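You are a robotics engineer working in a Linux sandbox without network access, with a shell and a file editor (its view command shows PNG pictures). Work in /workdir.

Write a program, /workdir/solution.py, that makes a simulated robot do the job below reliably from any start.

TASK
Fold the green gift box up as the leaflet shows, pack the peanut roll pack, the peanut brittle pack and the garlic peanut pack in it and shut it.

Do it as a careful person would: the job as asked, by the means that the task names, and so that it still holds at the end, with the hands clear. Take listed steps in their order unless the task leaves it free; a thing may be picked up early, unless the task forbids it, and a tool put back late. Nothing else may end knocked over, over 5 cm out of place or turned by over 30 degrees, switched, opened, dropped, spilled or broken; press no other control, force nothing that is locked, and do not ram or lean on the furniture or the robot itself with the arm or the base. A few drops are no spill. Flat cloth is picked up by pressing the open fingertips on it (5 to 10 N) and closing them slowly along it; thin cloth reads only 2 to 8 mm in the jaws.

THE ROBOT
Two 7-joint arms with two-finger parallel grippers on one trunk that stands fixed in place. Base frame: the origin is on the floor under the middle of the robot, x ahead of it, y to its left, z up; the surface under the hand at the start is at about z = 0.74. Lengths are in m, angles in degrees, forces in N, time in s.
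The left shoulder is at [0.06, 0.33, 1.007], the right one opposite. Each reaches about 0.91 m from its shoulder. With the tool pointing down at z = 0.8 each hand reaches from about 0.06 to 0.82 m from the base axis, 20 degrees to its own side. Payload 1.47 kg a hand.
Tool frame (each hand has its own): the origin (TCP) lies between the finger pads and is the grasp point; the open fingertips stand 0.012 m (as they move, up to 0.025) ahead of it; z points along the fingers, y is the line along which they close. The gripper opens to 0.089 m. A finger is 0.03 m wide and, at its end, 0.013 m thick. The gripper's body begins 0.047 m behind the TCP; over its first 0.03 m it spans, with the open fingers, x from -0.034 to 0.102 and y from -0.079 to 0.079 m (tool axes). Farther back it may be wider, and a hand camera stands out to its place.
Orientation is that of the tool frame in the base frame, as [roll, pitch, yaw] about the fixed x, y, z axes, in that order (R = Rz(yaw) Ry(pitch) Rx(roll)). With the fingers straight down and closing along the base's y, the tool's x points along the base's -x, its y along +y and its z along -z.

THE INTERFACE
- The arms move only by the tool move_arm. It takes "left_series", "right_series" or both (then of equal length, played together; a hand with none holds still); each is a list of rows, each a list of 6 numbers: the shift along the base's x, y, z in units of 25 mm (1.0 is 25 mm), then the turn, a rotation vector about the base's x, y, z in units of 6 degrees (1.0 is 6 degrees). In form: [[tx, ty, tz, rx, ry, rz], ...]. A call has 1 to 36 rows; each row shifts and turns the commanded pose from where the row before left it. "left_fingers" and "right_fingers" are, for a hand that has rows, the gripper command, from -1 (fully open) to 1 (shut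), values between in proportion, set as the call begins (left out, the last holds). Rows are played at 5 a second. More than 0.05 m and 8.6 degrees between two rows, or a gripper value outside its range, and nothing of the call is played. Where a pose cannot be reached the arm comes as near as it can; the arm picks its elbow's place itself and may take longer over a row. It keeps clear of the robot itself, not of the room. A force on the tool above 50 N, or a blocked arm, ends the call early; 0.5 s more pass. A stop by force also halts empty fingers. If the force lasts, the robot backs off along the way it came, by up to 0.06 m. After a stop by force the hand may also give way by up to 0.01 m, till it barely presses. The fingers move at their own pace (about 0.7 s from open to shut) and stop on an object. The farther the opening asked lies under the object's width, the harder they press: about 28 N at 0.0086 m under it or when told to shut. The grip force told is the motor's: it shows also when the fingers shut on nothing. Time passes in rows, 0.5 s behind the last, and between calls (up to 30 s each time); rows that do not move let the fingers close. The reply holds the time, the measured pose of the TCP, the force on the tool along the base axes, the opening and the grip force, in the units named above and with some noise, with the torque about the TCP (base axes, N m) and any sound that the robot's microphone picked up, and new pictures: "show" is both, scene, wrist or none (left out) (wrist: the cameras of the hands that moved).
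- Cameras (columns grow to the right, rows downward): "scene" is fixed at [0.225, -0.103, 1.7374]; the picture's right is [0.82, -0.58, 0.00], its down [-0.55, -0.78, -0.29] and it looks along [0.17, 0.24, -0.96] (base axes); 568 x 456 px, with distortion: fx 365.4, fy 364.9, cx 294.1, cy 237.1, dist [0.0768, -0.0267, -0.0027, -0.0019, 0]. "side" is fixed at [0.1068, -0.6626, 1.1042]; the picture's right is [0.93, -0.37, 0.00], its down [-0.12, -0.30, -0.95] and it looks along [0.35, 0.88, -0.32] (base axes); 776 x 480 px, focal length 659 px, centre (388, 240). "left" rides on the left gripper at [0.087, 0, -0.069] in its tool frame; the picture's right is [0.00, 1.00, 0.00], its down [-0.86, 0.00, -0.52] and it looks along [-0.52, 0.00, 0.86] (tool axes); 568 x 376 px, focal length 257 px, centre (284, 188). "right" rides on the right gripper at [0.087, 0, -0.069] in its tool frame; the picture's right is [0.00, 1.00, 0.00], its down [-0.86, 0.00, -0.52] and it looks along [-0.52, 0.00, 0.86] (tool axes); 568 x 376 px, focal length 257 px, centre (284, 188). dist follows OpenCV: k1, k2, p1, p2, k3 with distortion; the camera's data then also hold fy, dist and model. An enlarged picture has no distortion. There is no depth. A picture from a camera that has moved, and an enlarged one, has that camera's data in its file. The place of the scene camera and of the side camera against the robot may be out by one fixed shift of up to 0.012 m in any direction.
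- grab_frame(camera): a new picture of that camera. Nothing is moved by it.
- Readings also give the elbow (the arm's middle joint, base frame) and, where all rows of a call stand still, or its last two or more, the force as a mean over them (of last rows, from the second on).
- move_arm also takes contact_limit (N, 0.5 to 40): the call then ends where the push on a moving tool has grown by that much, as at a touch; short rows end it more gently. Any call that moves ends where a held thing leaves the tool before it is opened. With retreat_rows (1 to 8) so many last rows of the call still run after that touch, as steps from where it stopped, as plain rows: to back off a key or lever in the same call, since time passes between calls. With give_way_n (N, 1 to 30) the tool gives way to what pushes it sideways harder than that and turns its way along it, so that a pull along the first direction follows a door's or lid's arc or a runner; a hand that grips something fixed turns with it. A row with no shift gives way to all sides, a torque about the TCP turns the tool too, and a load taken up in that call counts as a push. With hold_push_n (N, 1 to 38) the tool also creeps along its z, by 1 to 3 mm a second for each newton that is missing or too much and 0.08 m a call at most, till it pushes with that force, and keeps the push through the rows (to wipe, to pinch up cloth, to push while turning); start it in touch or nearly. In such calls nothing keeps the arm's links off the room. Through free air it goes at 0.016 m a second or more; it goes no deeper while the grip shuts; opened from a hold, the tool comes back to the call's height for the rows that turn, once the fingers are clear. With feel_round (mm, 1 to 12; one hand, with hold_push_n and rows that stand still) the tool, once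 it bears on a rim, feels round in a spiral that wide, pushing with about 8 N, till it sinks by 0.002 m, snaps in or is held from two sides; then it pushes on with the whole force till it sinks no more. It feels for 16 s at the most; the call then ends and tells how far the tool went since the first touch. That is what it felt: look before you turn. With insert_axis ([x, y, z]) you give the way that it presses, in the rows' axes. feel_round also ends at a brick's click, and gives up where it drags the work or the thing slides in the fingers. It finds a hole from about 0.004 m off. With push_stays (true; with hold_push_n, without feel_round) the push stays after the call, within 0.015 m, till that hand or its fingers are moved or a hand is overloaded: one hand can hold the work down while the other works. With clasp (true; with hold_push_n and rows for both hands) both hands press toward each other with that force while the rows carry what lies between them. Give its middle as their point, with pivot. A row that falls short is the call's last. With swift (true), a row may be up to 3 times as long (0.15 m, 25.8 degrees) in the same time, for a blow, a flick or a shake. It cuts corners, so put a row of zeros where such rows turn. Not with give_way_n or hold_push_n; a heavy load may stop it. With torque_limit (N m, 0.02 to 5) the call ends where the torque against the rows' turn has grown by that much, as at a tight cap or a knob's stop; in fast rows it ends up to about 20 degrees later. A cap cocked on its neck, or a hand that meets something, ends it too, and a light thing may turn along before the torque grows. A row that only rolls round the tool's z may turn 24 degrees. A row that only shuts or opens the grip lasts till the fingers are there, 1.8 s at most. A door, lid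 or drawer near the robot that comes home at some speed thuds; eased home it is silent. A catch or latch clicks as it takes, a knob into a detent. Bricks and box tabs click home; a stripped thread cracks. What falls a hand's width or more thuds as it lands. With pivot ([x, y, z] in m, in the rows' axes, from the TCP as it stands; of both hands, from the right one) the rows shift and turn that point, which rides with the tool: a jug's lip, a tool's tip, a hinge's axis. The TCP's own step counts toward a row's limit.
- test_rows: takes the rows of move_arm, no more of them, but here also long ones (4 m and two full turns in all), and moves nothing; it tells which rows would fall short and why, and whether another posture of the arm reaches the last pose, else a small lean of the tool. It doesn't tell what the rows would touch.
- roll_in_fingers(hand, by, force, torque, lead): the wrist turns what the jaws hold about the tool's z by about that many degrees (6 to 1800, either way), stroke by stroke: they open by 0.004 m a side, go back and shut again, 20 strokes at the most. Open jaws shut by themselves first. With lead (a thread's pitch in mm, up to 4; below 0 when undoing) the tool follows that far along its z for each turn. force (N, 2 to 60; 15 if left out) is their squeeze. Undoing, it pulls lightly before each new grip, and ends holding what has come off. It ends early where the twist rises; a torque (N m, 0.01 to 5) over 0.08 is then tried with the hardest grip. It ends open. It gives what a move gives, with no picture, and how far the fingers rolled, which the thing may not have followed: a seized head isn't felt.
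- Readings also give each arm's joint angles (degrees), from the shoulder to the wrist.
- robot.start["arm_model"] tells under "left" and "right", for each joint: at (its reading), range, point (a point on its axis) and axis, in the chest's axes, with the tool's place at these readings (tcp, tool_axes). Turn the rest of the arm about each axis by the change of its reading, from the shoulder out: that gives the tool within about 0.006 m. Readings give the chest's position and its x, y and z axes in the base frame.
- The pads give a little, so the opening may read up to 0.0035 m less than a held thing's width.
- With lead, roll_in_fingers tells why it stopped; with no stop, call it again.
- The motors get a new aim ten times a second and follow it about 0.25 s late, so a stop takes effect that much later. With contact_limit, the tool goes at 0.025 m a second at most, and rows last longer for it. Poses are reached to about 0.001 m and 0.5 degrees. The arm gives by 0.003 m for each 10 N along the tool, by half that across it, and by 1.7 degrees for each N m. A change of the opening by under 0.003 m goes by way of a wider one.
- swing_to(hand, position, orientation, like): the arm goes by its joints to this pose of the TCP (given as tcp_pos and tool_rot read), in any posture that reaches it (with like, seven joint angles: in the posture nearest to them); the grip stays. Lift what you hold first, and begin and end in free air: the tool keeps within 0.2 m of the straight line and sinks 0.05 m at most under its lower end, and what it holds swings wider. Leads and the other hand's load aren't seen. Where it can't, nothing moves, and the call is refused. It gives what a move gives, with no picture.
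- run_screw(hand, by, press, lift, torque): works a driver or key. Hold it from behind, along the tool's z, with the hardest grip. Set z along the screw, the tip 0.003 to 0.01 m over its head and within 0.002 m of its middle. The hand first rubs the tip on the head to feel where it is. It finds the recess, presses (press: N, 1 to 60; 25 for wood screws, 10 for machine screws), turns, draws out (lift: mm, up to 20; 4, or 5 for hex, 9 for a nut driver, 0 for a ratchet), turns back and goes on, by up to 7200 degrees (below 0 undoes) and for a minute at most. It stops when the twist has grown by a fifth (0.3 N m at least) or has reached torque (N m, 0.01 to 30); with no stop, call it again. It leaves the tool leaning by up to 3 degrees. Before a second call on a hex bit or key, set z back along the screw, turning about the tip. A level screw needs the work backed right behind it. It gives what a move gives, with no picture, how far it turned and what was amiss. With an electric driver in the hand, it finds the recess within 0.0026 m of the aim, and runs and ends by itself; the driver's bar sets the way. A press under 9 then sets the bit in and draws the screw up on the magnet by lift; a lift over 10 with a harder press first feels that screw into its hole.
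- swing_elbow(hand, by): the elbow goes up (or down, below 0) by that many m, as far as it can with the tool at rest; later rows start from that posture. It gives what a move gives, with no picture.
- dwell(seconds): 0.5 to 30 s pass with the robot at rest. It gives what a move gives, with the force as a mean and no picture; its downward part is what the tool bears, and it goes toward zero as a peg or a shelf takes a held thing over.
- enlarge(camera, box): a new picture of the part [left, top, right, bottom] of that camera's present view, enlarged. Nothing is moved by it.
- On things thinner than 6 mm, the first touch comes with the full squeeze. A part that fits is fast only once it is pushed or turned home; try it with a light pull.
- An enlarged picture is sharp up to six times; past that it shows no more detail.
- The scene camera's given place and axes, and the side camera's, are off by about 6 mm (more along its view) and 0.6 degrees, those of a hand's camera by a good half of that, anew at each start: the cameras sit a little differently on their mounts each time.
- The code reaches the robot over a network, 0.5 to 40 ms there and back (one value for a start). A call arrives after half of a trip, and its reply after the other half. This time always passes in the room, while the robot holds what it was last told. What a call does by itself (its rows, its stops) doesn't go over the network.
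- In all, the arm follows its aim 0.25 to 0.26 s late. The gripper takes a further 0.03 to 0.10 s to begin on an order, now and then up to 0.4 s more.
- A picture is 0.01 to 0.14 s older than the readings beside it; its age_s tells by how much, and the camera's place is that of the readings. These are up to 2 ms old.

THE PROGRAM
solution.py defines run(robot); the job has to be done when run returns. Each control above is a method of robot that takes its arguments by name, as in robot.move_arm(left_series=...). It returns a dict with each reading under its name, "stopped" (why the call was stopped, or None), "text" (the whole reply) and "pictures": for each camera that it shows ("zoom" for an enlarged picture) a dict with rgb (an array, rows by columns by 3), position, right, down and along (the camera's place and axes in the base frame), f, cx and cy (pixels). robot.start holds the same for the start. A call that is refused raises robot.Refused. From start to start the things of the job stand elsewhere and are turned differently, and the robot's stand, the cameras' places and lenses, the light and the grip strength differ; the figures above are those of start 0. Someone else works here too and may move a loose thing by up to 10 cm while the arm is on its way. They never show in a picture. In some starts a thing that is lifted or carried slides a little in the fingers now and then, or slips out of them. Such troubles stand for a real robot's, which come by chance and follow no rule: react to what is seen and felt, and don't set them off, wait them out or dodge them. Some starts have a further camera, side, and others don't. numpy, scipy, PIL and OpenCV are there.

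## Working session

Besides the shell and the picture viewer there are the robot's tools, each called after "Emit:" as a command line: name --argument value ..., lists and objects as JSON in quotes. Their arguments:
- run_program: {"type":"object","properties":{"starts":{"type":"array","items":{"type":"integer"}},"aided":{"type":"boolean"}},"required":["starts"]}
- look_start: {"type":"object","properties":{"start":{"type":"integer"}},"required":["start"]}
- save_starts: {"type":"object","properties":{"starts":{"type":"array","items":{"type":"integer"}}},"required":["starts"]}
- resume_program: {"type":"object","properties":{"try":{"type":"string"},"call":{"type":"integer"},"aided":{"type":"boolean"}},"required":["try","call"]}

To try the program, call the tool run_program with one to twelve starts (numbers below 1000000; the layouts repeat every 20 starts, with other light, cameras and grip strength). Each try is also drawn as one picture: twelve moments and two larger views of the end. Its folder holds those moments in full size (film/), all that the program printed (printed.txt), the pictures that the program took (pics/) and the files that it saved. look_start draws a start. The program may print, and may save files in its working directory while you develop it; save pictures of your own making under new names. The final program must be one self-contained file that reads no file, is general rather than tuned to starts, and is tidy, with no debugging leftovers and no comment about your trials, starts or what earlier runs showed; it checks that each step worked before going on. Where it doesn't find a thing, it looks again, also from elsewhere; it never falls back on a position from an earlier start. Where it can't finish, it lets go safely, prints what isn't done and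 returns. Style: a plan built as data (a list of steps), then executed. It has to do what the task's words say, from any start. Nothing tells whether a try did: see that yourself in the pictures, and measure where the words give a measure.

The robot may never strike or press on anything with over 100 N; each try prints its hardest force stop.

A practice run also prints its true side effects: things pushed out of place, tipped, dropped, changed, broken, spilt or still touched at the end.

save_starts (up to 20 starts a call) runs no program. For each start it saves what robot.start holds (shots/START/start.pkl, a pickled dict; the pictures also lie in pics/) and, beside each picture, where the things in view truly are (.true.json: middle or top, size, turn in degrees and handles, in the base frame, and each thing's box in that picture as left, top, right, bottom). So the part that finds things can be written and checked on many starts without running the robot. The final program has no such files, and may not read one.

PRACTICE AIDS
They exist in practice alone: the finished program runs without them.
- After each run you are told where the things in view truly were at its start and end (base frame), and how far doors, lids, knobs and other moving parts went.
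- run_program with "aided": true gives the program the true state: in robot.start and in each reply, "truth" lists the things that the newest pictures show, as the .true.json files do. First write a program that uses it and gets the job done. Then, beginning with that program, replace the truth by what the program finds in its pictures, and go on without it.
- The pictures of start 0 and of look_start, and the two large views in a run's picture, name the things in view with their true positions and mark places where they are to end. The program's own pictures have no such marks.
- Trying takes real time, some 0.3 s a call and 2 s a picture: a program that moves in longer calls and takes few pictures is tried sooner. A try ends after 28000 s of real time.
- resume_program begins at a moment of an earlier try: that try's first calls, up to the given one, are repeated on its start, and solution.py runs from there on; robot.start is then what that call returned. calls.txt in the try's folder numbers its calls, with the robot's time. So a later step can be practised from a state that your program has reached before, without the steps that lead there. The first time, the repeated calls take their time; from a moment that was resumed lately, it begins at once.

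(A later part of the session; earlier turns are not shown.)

View /workdir/runs/078_start271828/film.png

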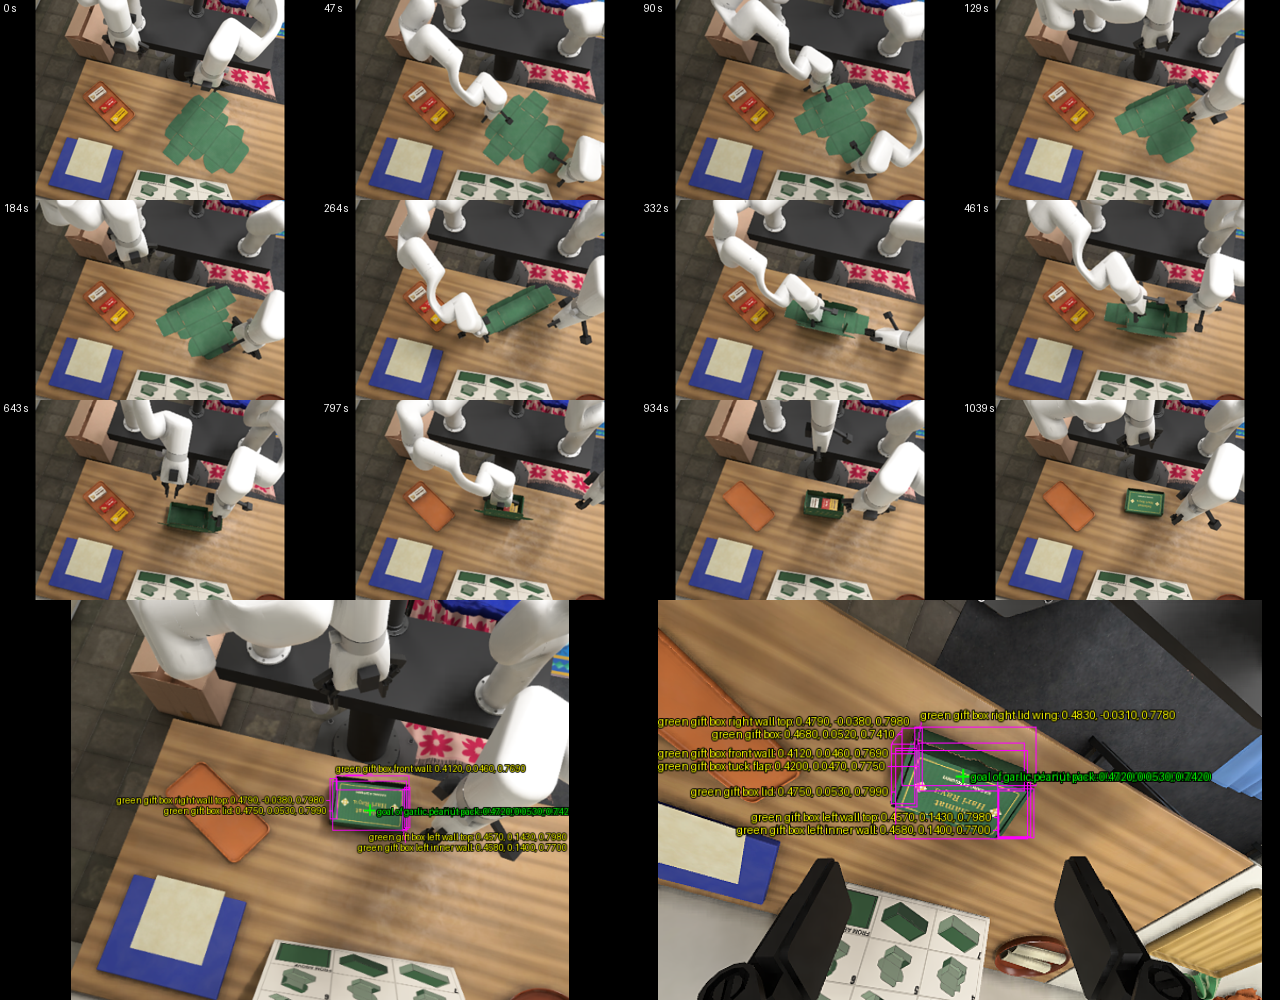

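```bash
cd /workdir && sed -n 868,1046p solution.py && sed -n 1550,1785p solution.py
```

```text
    rig.grip(right=size[1] + 0.004)
    rig.trail.clear()
    rig.move({'right': backed(rig.present('right'), 0.075)}, step=0.01)


def close_up(job):
    """Pushes the first two packs together, so that the third finds room inside the reach of the lid's wings."""
    rig = job.rig
    start, end = Pose((0.061, 0.008, 0.011), -90, (-16, -PACK_LEAN)), Pose((0.02, 0.008, 0.008), -90, (0, -PACK_LEAN))
    rig.hover({'right': shifted(start, -0.005, -0.01, 0.06), 'left': aside(rig, 'left')}, {'right': 0}, over=0)
    if rig.move({'right': start}, step=0.005, contact_limit=4):
        raise Halt('the fingers do not get down beside the packs')
    rig.move({'right': end}, step=0.004, contact_limit=4)
    rig.move({'right': [shifted(end, 0.006, 0, 0), backed(shifted(end, 0.006, 0, 0), 0.075)]}, step=0.012)
    job.closed_up = True


# ---------------------------------------------------------------- shutting

LID_LENGTH, TUCK_LENGTH = 0.1046, 0.0515


def lid_crease(box):
    return vec(0, 0.0535 + 0.057 * cos(box['back']), 0.001 + 0.057 * sin(box['back']))


def flap_point(crease, angle, fold, along):
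    """A point of the tuck flap, which is folded by `fold` on a lid that stands at `angle` to the table."""
    return crease + LID_LENGTH * vec(0, -cos(angle), sin(angle)) + along * vec(0, -cos(angle - fold), sin(angle - fold))


def fold_wing(job, hand):
    """One hand holds the lid upright from above; the other keeps a wing far past square till its crease has set."""
    rig, s, holder = job.rig, SIGN[hand], OTHER[hand]
    crease = lid_crease(job.box)

    def wing(angle):
        point = crease + vec(s * (0.085 + 0.037 * cos(angle)), -0.037 * sin(angle), 0.06)
        return touching(point, (s * sin(angle), cos(angle), 0), -90,
                        (s * 45, np.interp(angle, [20, 100, 150], [15, -10, -30])))

    grip = sided(holder, crease + vec(0.03, 0, 0.088), 180, (20, 0))
    start = max(0, job.box[hand + ' wing'] - 25)
    ready = shifted(wing(start), s * 0.06, 0.03, 0.01)
    rig.hover({holder: shifted(grip, 0, 0.012, 0.065), hand: ready}, {holder: 0.08, hand: 0}, height=0.25, over=0.005)
    rig.move({holder: shifted(grip, 0, 0.006, 0.005)}, step=0.012)
    rig.move({holder: grip}, step=0.004, grip={holder: 0.03})
    rig.grip(**{holder: 0})
    sweep = [wing(a) for a in (0, 20, 40, 60, 80, 100, 115, 130, 140, 150) if a >= start]
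    rig.move({hand: [shifted(wing(start), s * 0.01, 0.02, 0)] + sweep}, step=0.008)
    rig.call('dwell', seconds=np.interp(start, [0, 50], [14, 7]))
    rig.move({hand: [wing(a) for a in (135, 120, 100, 80, 60)] + [shifted(wing(60), s * 0.06, -0.01, 0.03)]},
             step=0.015)
    rig.grip(**{holder: 0.05})
    rig.withdraw(holder, height=0.25)
    job.box[hand + ' wing'] = 87


def on_tuck(box, lean, tilt, r=0.022):
    """The jaws on the tuck flap, while the lid is tilted back by `tilt`; the wrist leans away from the other arm."""
    crease = lid_crease(box) + vec(-0.04, LID_LENGTH * sin(tilt), LID_LENGTH * cos(tilt))
    axes = turn([lean, 0, 0]) @ attitude(180, (-12, 0))
    return Pose(crease + r * vec(0, -sin(lean), cos(lean)), *az_and_lean(axes))


RIGHT_WALL = Pose((0.091, -0.02, 0.034), -90, (0, -20))
OFF_RIGHT_WALL = [backed(RIGHT_WALL, 0.05), shifted(backed(RIGHT_WALL, 0.07), 0.1, 0, 0.05)]


def fold_tuck(job):
    """Takes the flap in the jaws and turns it past square, partly by tilting the lid back."""
    rig, box = job.rig, job.box
    tilt = 90 - box['back'] - box['lid']
    lean = max(0, box['tuck'] - tilt)
    pose = partial(on_tuck, box)
    rig.hover({'left': pose(lean, tilt, 0.075), 'right': backed(RIGHT_WALL, 0.05)}, {'left': 0.06, 'right': 0.035},
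              height=0.26, over=0.005)
    rig.move({'left': pose(lean, tilt), 'right': RIGHT_WALL}, step=0.012)
    rig.grip(left=0, right=0.002)
    turning_over = [pose(lean + k * (72 - lean), tilt + min(1, 1.5 * k) * (62 - tilt)) for k in np.linspace(0.2, 1, 5)]
    rig.move({'left': turning_over}, step=0.01, spin=5, exact=False)
    # A push along the tilted lid sets the back wall upright.
    rig.move({'left': on_tuck({'back': 93}, 68, 62)}, step=0.003, exact=False)
    box['back'] = 90
    rig.move({'left': [pose(52, 40), pose(46, 22)]}, step=0.012, spin=5)
    rig.grip(left=0.04, right=0.03)
    rig.move({'left': pose(46, 22, 0.085), 'right': backed(RIGHT_WALL, 0.05)}, step=0.015)
    box.update(tuck=68, lid=-20)


def behind_lid(crease, angle, radius, opening, lean=0):
    """The rear fingertip's inner edge on the outside of the lid, which stands at that angle to the table."""
    point = crease + vec(-0.02, 0.001 * sin(angle) - radius * cos(angle), 0.001 * cos(angle) + radius * sin(angle))
    return Pose(point, 180, (0, -lean), (0, opening / 2, reach_of_tips(opening)))


def on_flap(crease, angle, fold, opening, lean):
    """The front fingertip's inner edge on the tuck flap."""
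    point = flap_point(crease, angle, fold, 0.034) + vec(-0.02, 0, 0.008 * max(sin(angle - fold + lean), 0))
    return Pose(point, 180, (0, -lean), (0, -opening / 2, reach_of_tips(opening)))


def shut_lid(job):
    """The jaws straddle the lid's top edge: one finger drives the lid while the other keeps the flap folded in."""
    rig, box = job.rig, job.box
    start, fold, crease = 180 - box['back'] - box['lid'], min(box['tuck'], 80), lid_crease(box)

    def astride(angle, lean, fold):
        return behind_lid(crease, angle, LID_LENGTH - 0.04 * sin(fold - angle - lean) / sin(fold), 0.04, lean)

    # Lid and flap give way together; the hand leans back, so that its rear finger gets behind the lid early.
    catch = [on_flap(crease, start - 17 * k, fold + k * (92 - fold), 0.05, lean)
             for k, lean in ((0, -4), (0.35, -10), (0.7, -14), (1, -14))]
    rig.hover({'left': shifted(catch[0], 0, 0.004, 0.02)._replace(lean=(0, 0)), 'right': OFF_RIGHT_WALL[0]},
              {'left': 0.05, 'right': 0.035}, height=0.24, over=0.005)
    rig.move({'right': RIGHT_WALL}, step=0.012)
    rig.grip(right=0.002)
    rig.move({'left': catch}, step=0.006)
    angles = zip(np.linspace(start - 25, 76, 3), (102, 113, 120))
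    rig.move({'left': [astride(angle, -14, fold) for angle, fold in angles]}, step=0.005, grip={'left': 0.04})
    rig.grip(right=0.03)
    rig.move({'right': OFF_RIGHT_WALL}, step=0.02)
    rig.trail.clear()
    # From here on the hand turns with the lid: a finger that slid on the card would push the box away.
    for part in (((66, -5, 120), (56, 5, 120), (45, 16, 120)), ((35, 25, 120), (28, 25, 116)), ((21, 22, 109),)):
        if rig.move({'left': [astride(*way) for way in part]}, step=0.005, spin=4, contact_limit=6):
            raise Halt('a wing or the flap does not go into the box')
    for opening, lean in ((0.05, 12), (0.062, 6), (0.074, 3)):
        rig.move({'left': behind_lid(crease, 18, 0.066, opening, lean)}, step=0.004, grip={'left': opening})
    press_home(job, behind_lid(crease, 0, 0.072, 0.074))


def press_home(job, pose):
    """Presses the lid down to its stop and holds it there till its crease has set."""
    rig = job.rig
    job.box.update({'lid': 94, 'tuck': 85, 'left wing': 90, 'right wing': 90})
    for force in (5, 8):
        rig.move({'left': shifted(pose, 0, 0, -0.009)}, step=0.003, contact_limit=force)
        job.lid_home = rig.measured('left', pose.tip)[2] < pose.point[2] + 0.002
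        if job.lid_home:
            rig.call('dwell', seconds=30)
            break
    rig.move({'left': shifted(rig.present('left'), 0, 0, 0.05)}, step=0.004)
    rig.trail.clear()
    if not job.lid_home:
        raise Halt('the lid stops too high')


def open_lid(job):
    """Holds a front corner down and pushes a half-shut lid back by its flap's edge, far enough for it to stay."""
    rig, box = job.rig, job.box
    start = 180 - box['back'] - box['lid']

    def at_edge(angle, gap=0.0):
        edge = flap_point(lid_crease(box), angle, box['tuck'], TUCK_LENGTH)
        return Pose(edge + vec(0.025, -0.013 - gap, -0.017), 180, (-14, 0))

    corner = touching((0.082, -0.061, 0.057), (0, 0, 1), -90, (50, 0))
    rig.hover({'left': at_edge(start, 0.014), 'right': shifted(corner, 0.06, 0, 0)}, {'left': 0, 'right': 0},
              height=0.24, over=0.04)
    rig.move({'right': shifted(corner, 0, 0, 0.006)}, step=0.012, trim=True)
    rig.move({'right': shifted(corner, 0, 0, -0.0035)}, step=0.003, rest=2)
    if rig.force('right')[2] < 2:
        raise Halt('the holding hand does not bear on the box')
    rig.move({'left': [at_edge(start, 0.014)] + [at_edge(a) for a in np.linspace(start, 152, 9)]}, step=0.008)
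    rig.call('dwell', seconds=5)
    back_off = [at_edge(a) for a in (135, 115, 100)] + [at_edge(80, 0.01), shifted(at_edge(80, 0.01), 0, 0, 0.05)]
    rig.move({'left': back_off}, step=0.012)
    rig.move({'right': [shifted(corner, 0, 0, 0.008), shifted(corner, 0.06, 0, 0.04)]}, step=0.012)
    box.update(lid=-20, tuck=min(box['tuck'], 58))


def press_lid(job):
    pose = Pose((0, -0.03, 0.0585), 180)
    job.rig.hover({'left': pose, 'right': aside(job.rig, 'right')}, {'left': 0}, over=0.035)
    job.rig.move({'left': shifted(pose, 0, 0, 0.008)}, step=0.005, contact_limit=6)
    press_home(job, pose)
# ---------------------------------------------------------------- where the box lies for each part of the job

class Job:
    """What is known of the box and the table. A fold notes in `box` the angles that it should leave behind,
    and `look` puts those that the cameras show in their place."""

    def __init__(self, robot):
        self.rig = Rig(robot)
        self.box = dict.fromkeys(HINGES, 0.0)
        self.cameras = {hand: Camera() for hand in HANDS}
        self.seen = self.leaflet = self.free = self.room = None
        self.handled, self.stowed = set(), set()
        self.closed_up = self.lid_home = False
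        self.failed_carries, self.shunned, self.attempts = [], [], Counter()

    def locked(self, hand):
        return self.box[hand + ' top'] > 75 and self.box[hand + ' outer'] > 80

    def view(self, hand):
        rig = self.rig
        return View(hand, rig.picture(hand), rig.tool(hand), rig.opening(hand), self.cameras[hand], self.leaflet)

    def views_from(self, poses):
        for _ in range(3):
            try:
                self.rig.gather({hand: self.rig.local(pose) for hand, pose in poses.items()})
                return [self.view(hand) for hand in poses]
            except Halt as halt:
                print(f'Lifting the hands to look: {halt}.')
        raise Halt('the hands do not get to where they can see the table')

    def views_of_box(self):
        """Pictures from two opposite corners, so that every edge is seen from two sides."""
        middle = np.clip(self.rig.frame[:2], (0.42, -0.02), (0.53, 0.25))
        sides = {hand: vec(cos(az), sin(az)) for hand, az in LOOK_FROM.items()}
        return self.views_from({hand: Pose((*middle + 0.15 * side, 0.31), LOOK_FROM[hand], 5 * side)
                                for hand, side in sides.items()})

    def note(self, state):
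        self.seen = state
        self.rig.frame = (state[0], state[1], wrap(state[2] + 60) - 60)
        self.box.update(zip(HINGES, state[3:]))

    def map_table(self, views):
        self.free = free_table(views, self.seen, self.free)
        self.room = room_in(self.free)

    def survey(self):
        """Finds the flat blank, learns from it how the cameras sit, and maps the free part of the table."""
        flat, doubt = np.zeros(3 + len(HINGES)), np.r_[1, 1, 90, np.full(len(HINGES), 0.3)]
        for hand, pose in SURVEY[0].items():
            self.rig.swing(hand, pose)
        for _ in range(3):
            views = [view for poses in SURVEY for view in self.views_from(poses)]
            for hand, camera in self.cameras.items():
                camera.balance([view for view in views if view.hand == hand])
            views = [View(*view.source) for view in views]
            state, _ = best_fit(views, likely_places(views, flat), flat, doubt)
            self.note(state)
            views += self.views_of_box()
            for _ in range(2):
                state, share = fine_fit(views, state, np.r_[state[:3], flat[3:]], doubt, calibrate=True)
            if share > 0.85:
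                self.note(state)
                self.leaflet = Leaflet(views, state)
                self.map_table(views)
                return
            self.cameras = {hand: Camera() for hand in HANDS}
        raise Halt('the flat box is nowhere to be seen')

    def doubt(self):
        """How far the box's place and each of its angles may be from what is expected."""
        doubt = {name: 1 if name.endswith('top') else 10 for name in HINGES}
        for hand in filter(self.locked, HANDS):
            doubt.update({name: 1 for name in HINGES if name.startswith(hand) and not name.endswith('wing')},
                         front=2, back=4)
        return np.r_[0.01, 0.01, 5, list(doubt.values())]

    def look(self):
        expected, doubt = np.r_[self.rig.frame, list(self.box.values())], self.doubt()
        guesses = [expected, self.seen]
        views = self.views_of_box()
        state, share = best_fit(views, guesses, expected, doubt)
        for poses in SURVEY:
            if share > 0.6:
                break
            views += self.views_from(poses)
            places = [place for guess in guesses for place in likely_places(views, guess)[:2]]
            state, share = best_fit(views, [state] + places, expected, doubt)
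        if share < 0.45:
            raise Halt('the box does not stand on the table in any shape that I know')
        if np.linalg.norm(state[:2] - expected[:2]) > 0.015:
            # Ears hardly show in the pictures, but one that jams pushes the box along.
            state[EARS] = np.minimum(state[EARS], self.seen[EARS])
        self.note(state)
        self.map_table(views)
        if self.handled and self.box['lid'] < 20:
            self.stowed = self.handled & packs_inside(views, self.rig.frame)

    def search_for(self, name):
        for pose in PACK_LOOKOUTS:
            pack = find_pack(self.views_from({'right': pose})[0], name)
            if pack:
                return pack
        raise Halt(f'the {name} pack is nowhere to be seen')

    def carry_for(self, stage, gain):
        return best_carry(self.room, stage, self.rig.frame, self.box, gain, self.failed_carries, self.shunned)


def carry(job, stage, gain):
    edges, way = job.carry_for(stage, gain)
    job.failed_carries.append(edges)
    if edges is None:
        carry_by_wall(job.rig, job.box, way)
    else:
        carry_flat(job.rig, edges, way)
    job.failed_carries.pop()


# needs: steps that are seen to before each attempt; a step that is not `vital` may stay undone
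Step = namedtuple('Step', 'name act done needs tries vital', defaults=((), 4, True))


def placing(stage, purpose, gain=3):
    return Step(f'move the box to a handy place for {purpose}', partial(carry, stage=stage, gain=gain),
                lambda job: job.carry_for(stage, gain) is None, tries=7, vital=False)


def past(**angles):
    """A test whether any of the named hinges is folded past its angle."""
    return lambda job: any(job.box[name.replace('_', ' ')] > angle for name, angle in angles.items())


def wall_steps():
    in_reach = placing(WALLS_STAGE, 'the long walls', 20)
    handle = Step('stand the tuck flap up', raise_tuck, past(tuck=40))
    return [placing(WALLS_STAGE, 'the long walls'),
            Step('raise the front wall', raise_front, past(front=70), [in_reach], 5),
            Step('raise the back wall', swing_back, past(back=35), [in_reach, handle]),
            Step('crease the back wall', press_back,
                 lambda job: job.attempts['crease the back wall'] and job.box['back'] > 66, [in_reach])]


def ear_step(hand):
    return Step(f'fold the {hand} ears in', partial(fold_ears, hand=hand),
                lambda job: min(job.box[f'{hand} front ear'], job.box[f'{hand} back ear']) >= EAR_IN,
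                [placing(SIDES_STAGE, 'the sides', 20)])


def side_step(hand):
    handle = Step(f'stand the {hand} inner wall up', partial(lift_flap, hand=hand),
                  lambda job: sum(job.box[f'{hand} {part}'] for part in ('outer', 'top', 'inner')) > 36)
    return Step(f'raise the {hand} outer wall', partial(raise_side, hand=hand), past(**{f'{hand}_outer': 36}),
                [placing(SIDES_STAGE, 'the sides', 20), handle])


def roll_step(hand):
    return Step(f'roll the {hand} inner wall over till its tabs click', partial(roll_side, hand=hand),
                lambda job: job.locked(hand), [placing(ROLL_STAGE[hand], f'the {hand} tabs')], 3)


def pack_step(name, *needs):
    return Step(f'put the {name} pack in the box', partial(stow_pack, name=name), lambda job: name in job.stowed,
                [placing(LID_STAGE, 'packing', 20), *needs], 6)


def ready_to_shut(job):
    """Whether the flap is folded and the lid leans back; less will do with each attempt."""
    slack = 4 * job.attempts['fold the tuck flap']
    return job.box['tuck'] > 63 - slack and job.box['back'] + job.box['lid'] < 72 + slack


def wide_open(job):
    """Whether the lid stands so that it can be shut, or at least so that its flap can be folded."""
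    return ready_to_shut(job) or job.box['back'] + job.box['lid'] < (102 if job.box['tuck'] < 40 else 80)


def lid_steps():
    in_reach = placing(LID_STAGE, 'the lid', 20)
    wings = [Step(f'fold the {hand} lid wing', partial(fold_wing, hand=hand), past(**{f'{hand}_wing': 82}), [in_reach])
             for hand in ('right', 'left')]
    tuck = Step('fold the tuck flap', fold_tuck, ready_to_shut, [in_reach])
    reopen = Step('open the lid again', open_lid, wide_open, tries=5)
    shut = Step('shut the lid', shut_lid, past(lid=65), [reopen, *wings, tuck, in_reach])
    press = Step('press the lid home', press_lid, lambda job: job.lid_home and shut.done(job), [shut], 2)
    return [*wings, tuck, shut, press]


PLAN = [
    *wall_steps(),
    placing(SIDES_STAGE, 'the sides'),
    ear_step('left'), ear_step('right'),
    side_step('left'), side_step('right'),
    roll_step('right'), roll_step('left'),
    placing(LID_STAGE, 'packing'),
    pack_step('roll'), pack_step('brittle'),
    pack_step('garlic', Step('push the packs together', close_up, lambda job: job.closed_up, tries=2, vital=False)),
    *lid_steps(),
]


def carry_out(job, step):
    """Tries a step till the cameras show it done."""
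    while not step.done(job):
        if job.attempts[step.name] >= step.tries:
            if step.vital:
                raise Halt(f'I could not {step.name}')
            return
        for need in step.needs:
            carry_out(job, need)
        job.attempts[step.name] += 1
        try:
            step.act(job)
        except Halt as halt:
            print(f'Trying to {step.name}: {halt}.')
            if str(halt) in (SHORT, IN_THE_WAY):
                job.shunned.append(job.rig.frame)
            job.rig.retrace()
        job.look()


def run(robot):
    job, left_to_do = Job(robot), list(PLAN)
    try:
        job.survey()
        while left_to_do:
            carry_out(job, left_to_do[0])
            left_to_do.pop(0)
            job.shunned.clear()
        print('The box is folded, packed and shut.')
    except Halt as halt:
        print(f'Stopped: {halt}. Not done: ' + '; '.join(step.name for step in left_to_do if step.vital) + '.')
        try:
            job.rig.let_go()
            job.rig.withdraw(*HANDS, height=HIGH)
        except Halt as halt:
            print(f'The hands could not be lifted clear: {halt}.')
```

```bash
cd /workdir && python3 - <<'E'
import glob,cv2,numpy as np,json
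rows=[]
for s in (271828,314165,1057):
    ims=[]
    for h in ('left','right'):
        f=sorted(glob.glob(f'runs/078_start{s}/pics/*_{h}.png'))[-1]
        im=cv2.imread(f); c=im[40:260,160:420]
        ims.append(cv2.resize(c,None,fx=2,fy=2,interpolation=cv2.INTER_CUBIC))
    r=np.hstack(ims); cv2.putText(r,str(s),(5,25),0,.8,(255,255,255),2); rows.append(r)
cv2.imwrite('/tmp/ends.png',np.vstack(rows))
E
sed -n 121,346p solution.py
```

```text
class Rig:
    """Moves the hands through poses given in `frame` (x, y, yaw) and keeps the last readings."""

    def __init__(self, robot):
        self.robot, self.reply = robot, robot.start
        self.frame = WORLD
        self.clicks, self.trail = 0, []
        self.openings = dict.fromkeys(HANDS, FULL_OPENING)
        self.aim = {hand: (None, MIDDLE_AZ[hand], None) for hand in HANDS}
        for hand in HANDS:
            self.take_measured(hand)

    def call(self, control, **arguments):
        try:
            self.reply = getattr(self.robot, control)(**arguments)
        except self.robot.Refused as refusal:
            raise Halt(f'{control} was refused: {refusal}') from refusal
        self.clicks += sum(line.count('click') for line in self.reply['text'].split('\n') if 'heard' in line)
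        return self.reply

    def picture(self, hand):
        return self.robot.grab_frame(camera=hand)['pictures'][hand]

    def tool(self, hand):
        return (np.array(self.reply[hand + '_tcp_pos']),
                Rotation.from_euler('xyz', self.reply[hand + '_tool_rot'], degrees=True).as_matrix())

    def take_measured(self, hand):
        """Makes the measured pose the one that the next move starts from."""
        position, axes = self.tool(hand)
        az, lean = az_and_lean(axes)
        near = self.aim[hand][1]
        self.aim[hand] = (position, near + wrap(az - near), lean)

    def force(self, hand):
        return about_z(-self.frame[2]) @ np.array(self.reply[hand + '_ft_force'])

    def opening(self, hand):
        return self.reply[hand + '_gripper_width']

    def measured(self, hand, tip=TIP):
        position, axes = self.tool(hand)
        return about_z(-self.frame[2]) @ (position + axes @ np.array(tip) - vec(*self.frame[:2], TABLE))

    def present(self, hand):
        """The pose that the hand was last sent to."""
        position, az, lean = self.aim[hand]
        return self.local(Pose(position + attitude(az, lean) @ np.array(TIP) - vec(0, 0, TABLE), az, lean))

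    def local(self, pose):
        """A pose whose x and y are those of the base, in the present frame."""
        back = about_z(-self.frame[2])
        return Pose(back @ (pose.point - vec(*self.frame[:2], 0)), pose.az - self.frame[2],
                    back[:2, :2] @ np.asarray(pose.lean, float), pose.tip)

    def _in_base(self, hand, pose):
        axes = about_z(self.frame[2])
        az = MIDDLE_AZ[hand] + wrap(pose.az + self.frame[2] - MIDDLE_AZ[hand])
        return (vec(*self.frame[:2], TABLE) + axes @ np.asarray(pose.point, float), az,
                axes[:2, :2] @ np.asarray(pose.lean, float), np.asarray(pose.tip, float))

    def _track(self, paths, step, spin):
        """The aims row by row; both hands reach their n-th pose together."""
        track, legs = {hand: [self.aim[hand]] for hand in paths}, []
        for leg in range(max(map(len, paths.values()))):
            ends, count = {}, 1
            for hand, path in paths.items():
                position, az, lean = track[hand][-1]
                goal, goal_az, goal_lean, tip = self._in_base(hand, path[min(leg, len(path) - 1)])
                start = position + attitude(az, lean) @ tip
                ends[hand] = (start, az, lean, goal, goal_az, goal_lean, tip)
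                count = max(count, np.linalg.norm(goal - start) / step,
                            np.linalg.norm(goal - attitude(goal_az, goal_lean) @ tip - position) / 0.04,
                            (abs(goal_az - az) + np.linalg.norm(goal_lean - lean)) / spin)
            count = int(np.ceil(count - 1e-6))
            legs += [leg] * count
            for hand, (start, az, lean, goal, goal_az, goal_lean, tip) in ends.items():
                for k in np.arange(1, count + 1) / count:
                    now_az, now_lean = az + k * (goal_az - az), lean + k * (goal_lean - lean)
                    track[hand].append((start + k * (goal - start) - attitude(now_az, now_lean) @ tip,
                                        now_az, now_lean))
        return track, legs

    @staticmethod
    def _row(before, after):
        swing = Rotation.from_matrix(attitude(*after[1:]) @ attitude(*before[1:]).T).as_rotvec(degrees=True)
        return [float(value) for value in np.r_[(after[0] - before[0]) / 0.025, swing / 6]]

    def _play(self, track, grip, **options):
        """One call along the aims; returns how many rows were done and, if not all, why."""
        count = len(next(iter(track.values()))) - 1
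        series = {hand + '_series': [self._row(aims[i], aims[i + 1]) for i in range(count)]
                  for hand, aims in track.items()}
        fingers = {hand + '_fingers': float(np.clip(1 - 2 * opening / FULL_OPENING, -1, 1))
                   for hand, opening in grip.items()}
        reply = self.call('move_arm', **series, **fingers, **options)
        self.openings.update(grip)
        trouble = reply['stopped'] or (SHORT if 'out of reach' in reply['text'] else None)
        rows = [int(row) for row in re.findall(r'(?:in|can:) row (\d+)', reply['text'])]
        done = min(rows + [count]) - 1 if trouble else count
        for hand, aims in track.items():
            self.aim[hand] = aims[done]
            if trouble:
                self.take_measured(hand)
        return done, trouble

    def move(self, paths, step=0.03, spin=8.0, grip=None, rest=0, trim=False, exact=True, **options):
        """Plays {hand: pose or poses}; `step` and `spin` are the most that a row may shift and turn.

        `rest` still rows at the end give a mean force, and `trim` takes out the arm's error in free air.
        Returns whether a contact limit ended the move.
        """
        paths = {hand: [path] if isinstance(path, Pose) else list(path) for hand, path in paths.items()}
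        track, legs = self._track(paths, step, spin)
        for _ in range(max(rest, 2 * trim)):
            legs.append(legs[-1])
            for aims in track.values():
                aims.append(aims[-1])
        for first in range(0, len(legs), 36):
            part, before = {hand: aims[first:first + 37] for hand, aims in track.items()}, dict(self.openings)
            done, trouble = self._play(part, grip or {}, **options)
            self.trail.append(({hand: aims[:done + 1] for hand, aims in part.items()}, before))
            if not trouble:
                continue
            if 'left the tool' in trouble:
                remaining = {hand: path[min(legs[first + done], len(path) - 1):] for hand, path in paths.items()}
                return self.move(remaining, step, spin, None, rest, trim, exact, **options)
            if trouble != SHORT and 'contact_limit' in options:
                return True
            if trouble != SHORT or exact:
                raise Halt(trouble)
            return False
        if trim:
            for hand in paths:
                self.take_measured(hand)
        return False

    def retrace(self):
        """Backs out of a step the way the hands came, opening them wherever they had closed; else it lets go."""
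        try:
            while self.trail:
                track, openings = self.trail.pop()
                grip = {hand: openings[hand] for hand in track if openings[hand] > self.openings[hand]}
                way_back = {hand: ([self.aim[hand]] + aims[::-1])[:37] for hand, aims in track.items()}
                done, trouble = self._play(way_back, grip)
                astray = max(np.linalg.norm(self.aim[hand][0] - aims[0][0]) for hand, aims in track.items())
                if trouble and 'left the tool' in trouble:
                    self.trail.append(({hand: aims[:len(aims) - done] for hand, aims in track.items()}, openings))
                elif trouble and (trouble != SHORT or astray > 0.015):
                    raise Halt(trouble)
        except Halt as halt:
            print(f'Backing out: {halt}.')
            self.let_go()

    def let_go(self):
        self.trail.clear()
        self._play({hand: [self.aim[hand]] * 5 for hand in HANDS},
                   {hand: min(self.opening(hand) + 0.025, FULL_OPENING) for hand in HANDS})

    def grip(self, **openings):
        self.move({hand: self.present(hand) for hand in openings}, grip=openings)

    def hover(self, poses, grip, height=0.17, over=0.012):
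        """Brings the hands over their poses from above and stops `over` short of them."""
        for hand, pose in poses.items():
            here = self.present(hand)
            if here.point[2] > HIGH - 0.02 and abs(self._in_base(hand, pose)[1] - self.aim[hand][1]) > 75:
                self.swing(hand, Pose(here.point, pose.az))
        self.move({hand: at_height(pose, max(height, pose.point[2] + over)) for hand, pose in poses.items()},
                  step=0.04, grip=grip, exact=False)
        self.move({hand: shifted(pose, 0, 0, over) for hand, pose in poses.items()}, trim=True)

    def ease_wrist(self, hand):
        """Lowers the elbow if the wrist is nearly straight, where the arm is too stiff to bear on the table."""
        if abs(self.reply[hand + '_joint angles'][5]) < 45:
            pose = self.present(hand)
            self.call('swing_elbow', hand=hand, by=-0.08)
            self.take_measured(hand)
            self.move({hand: pose}, trim=True)

    def swing(self, hand, pose, tries=3):
        """Goes to a pose high above the table by the joints, in a posture with the elbow up and outward."""
        point, az, lean, tip = self._in_base(hand, pose)
        axes = attitude(az, lean)
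        roll = wrist_roll(hand, az, *(point - SHOULDER[hand])[:2])
        try:
            self.call('swing_to', hand=hand, position=(point - axes @ tip).tolist(),
                      like=EASY_POSTURE + [float(np.clip(roll + 28, -170, 170))],
                      orientation=Rotation.from_matrix(axes).as_euler('xyz', degrees=True).tolist())
        except Halt:
            if tries == 1:
                raise
            return self.swing(hand, shifted(pose, 0, 0, 0.015), tries - 1)
        self.aim[hand] = (point, az, lean)
        self.take_measured(hand)
        self.trail.clear()

    def gather(self, poses):
        """Brings the open hands to poses high above the table, with both arms in an easy posture."""
        self.withdraw(*poses, height=0.23)
        paths = {}
        for hand, pose in poses.items():
            here = self.present(hand)
            far = abs(self._in_base(hand, pose)[1] - self.aim[hand][1]) > 75
            paths[hand] = Pose(pose.point, here.az) if far else pose
        self.move(paths, step=0.04, exact=False, grip=dict.fromkeys(poses, FULL_OPENING))
        for hand, pose in poses.items():
            joints = self.reply[hand + '_joint angles']
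            astray = np.linalg.norm(self.measured(hand) - pose.point) > 0.02
            if paths[hand] is not pose or astray or min(joints[1], joints[5]) < 10 or abs(joints[0] + 55) > 65:
                self.swing(hand, pose)
        self.trail.clear()

    def withdraw(self, *hands, height=0.17):
        """Draws the fingers straight back and lifts the hands."""
        paths = {}
        for hand in hands:
            pose = self.present(hand)
            if pose.point[2] < height - 0.005:
                back = backed(pose, 0.03)
                paths[hand] = [back, at_height(back, max(height, back.point[2]))]
        if paths:
            self.move(paths, step=0.02, exact=False)


# ---------------------------------------------------------------- the box's shape
```

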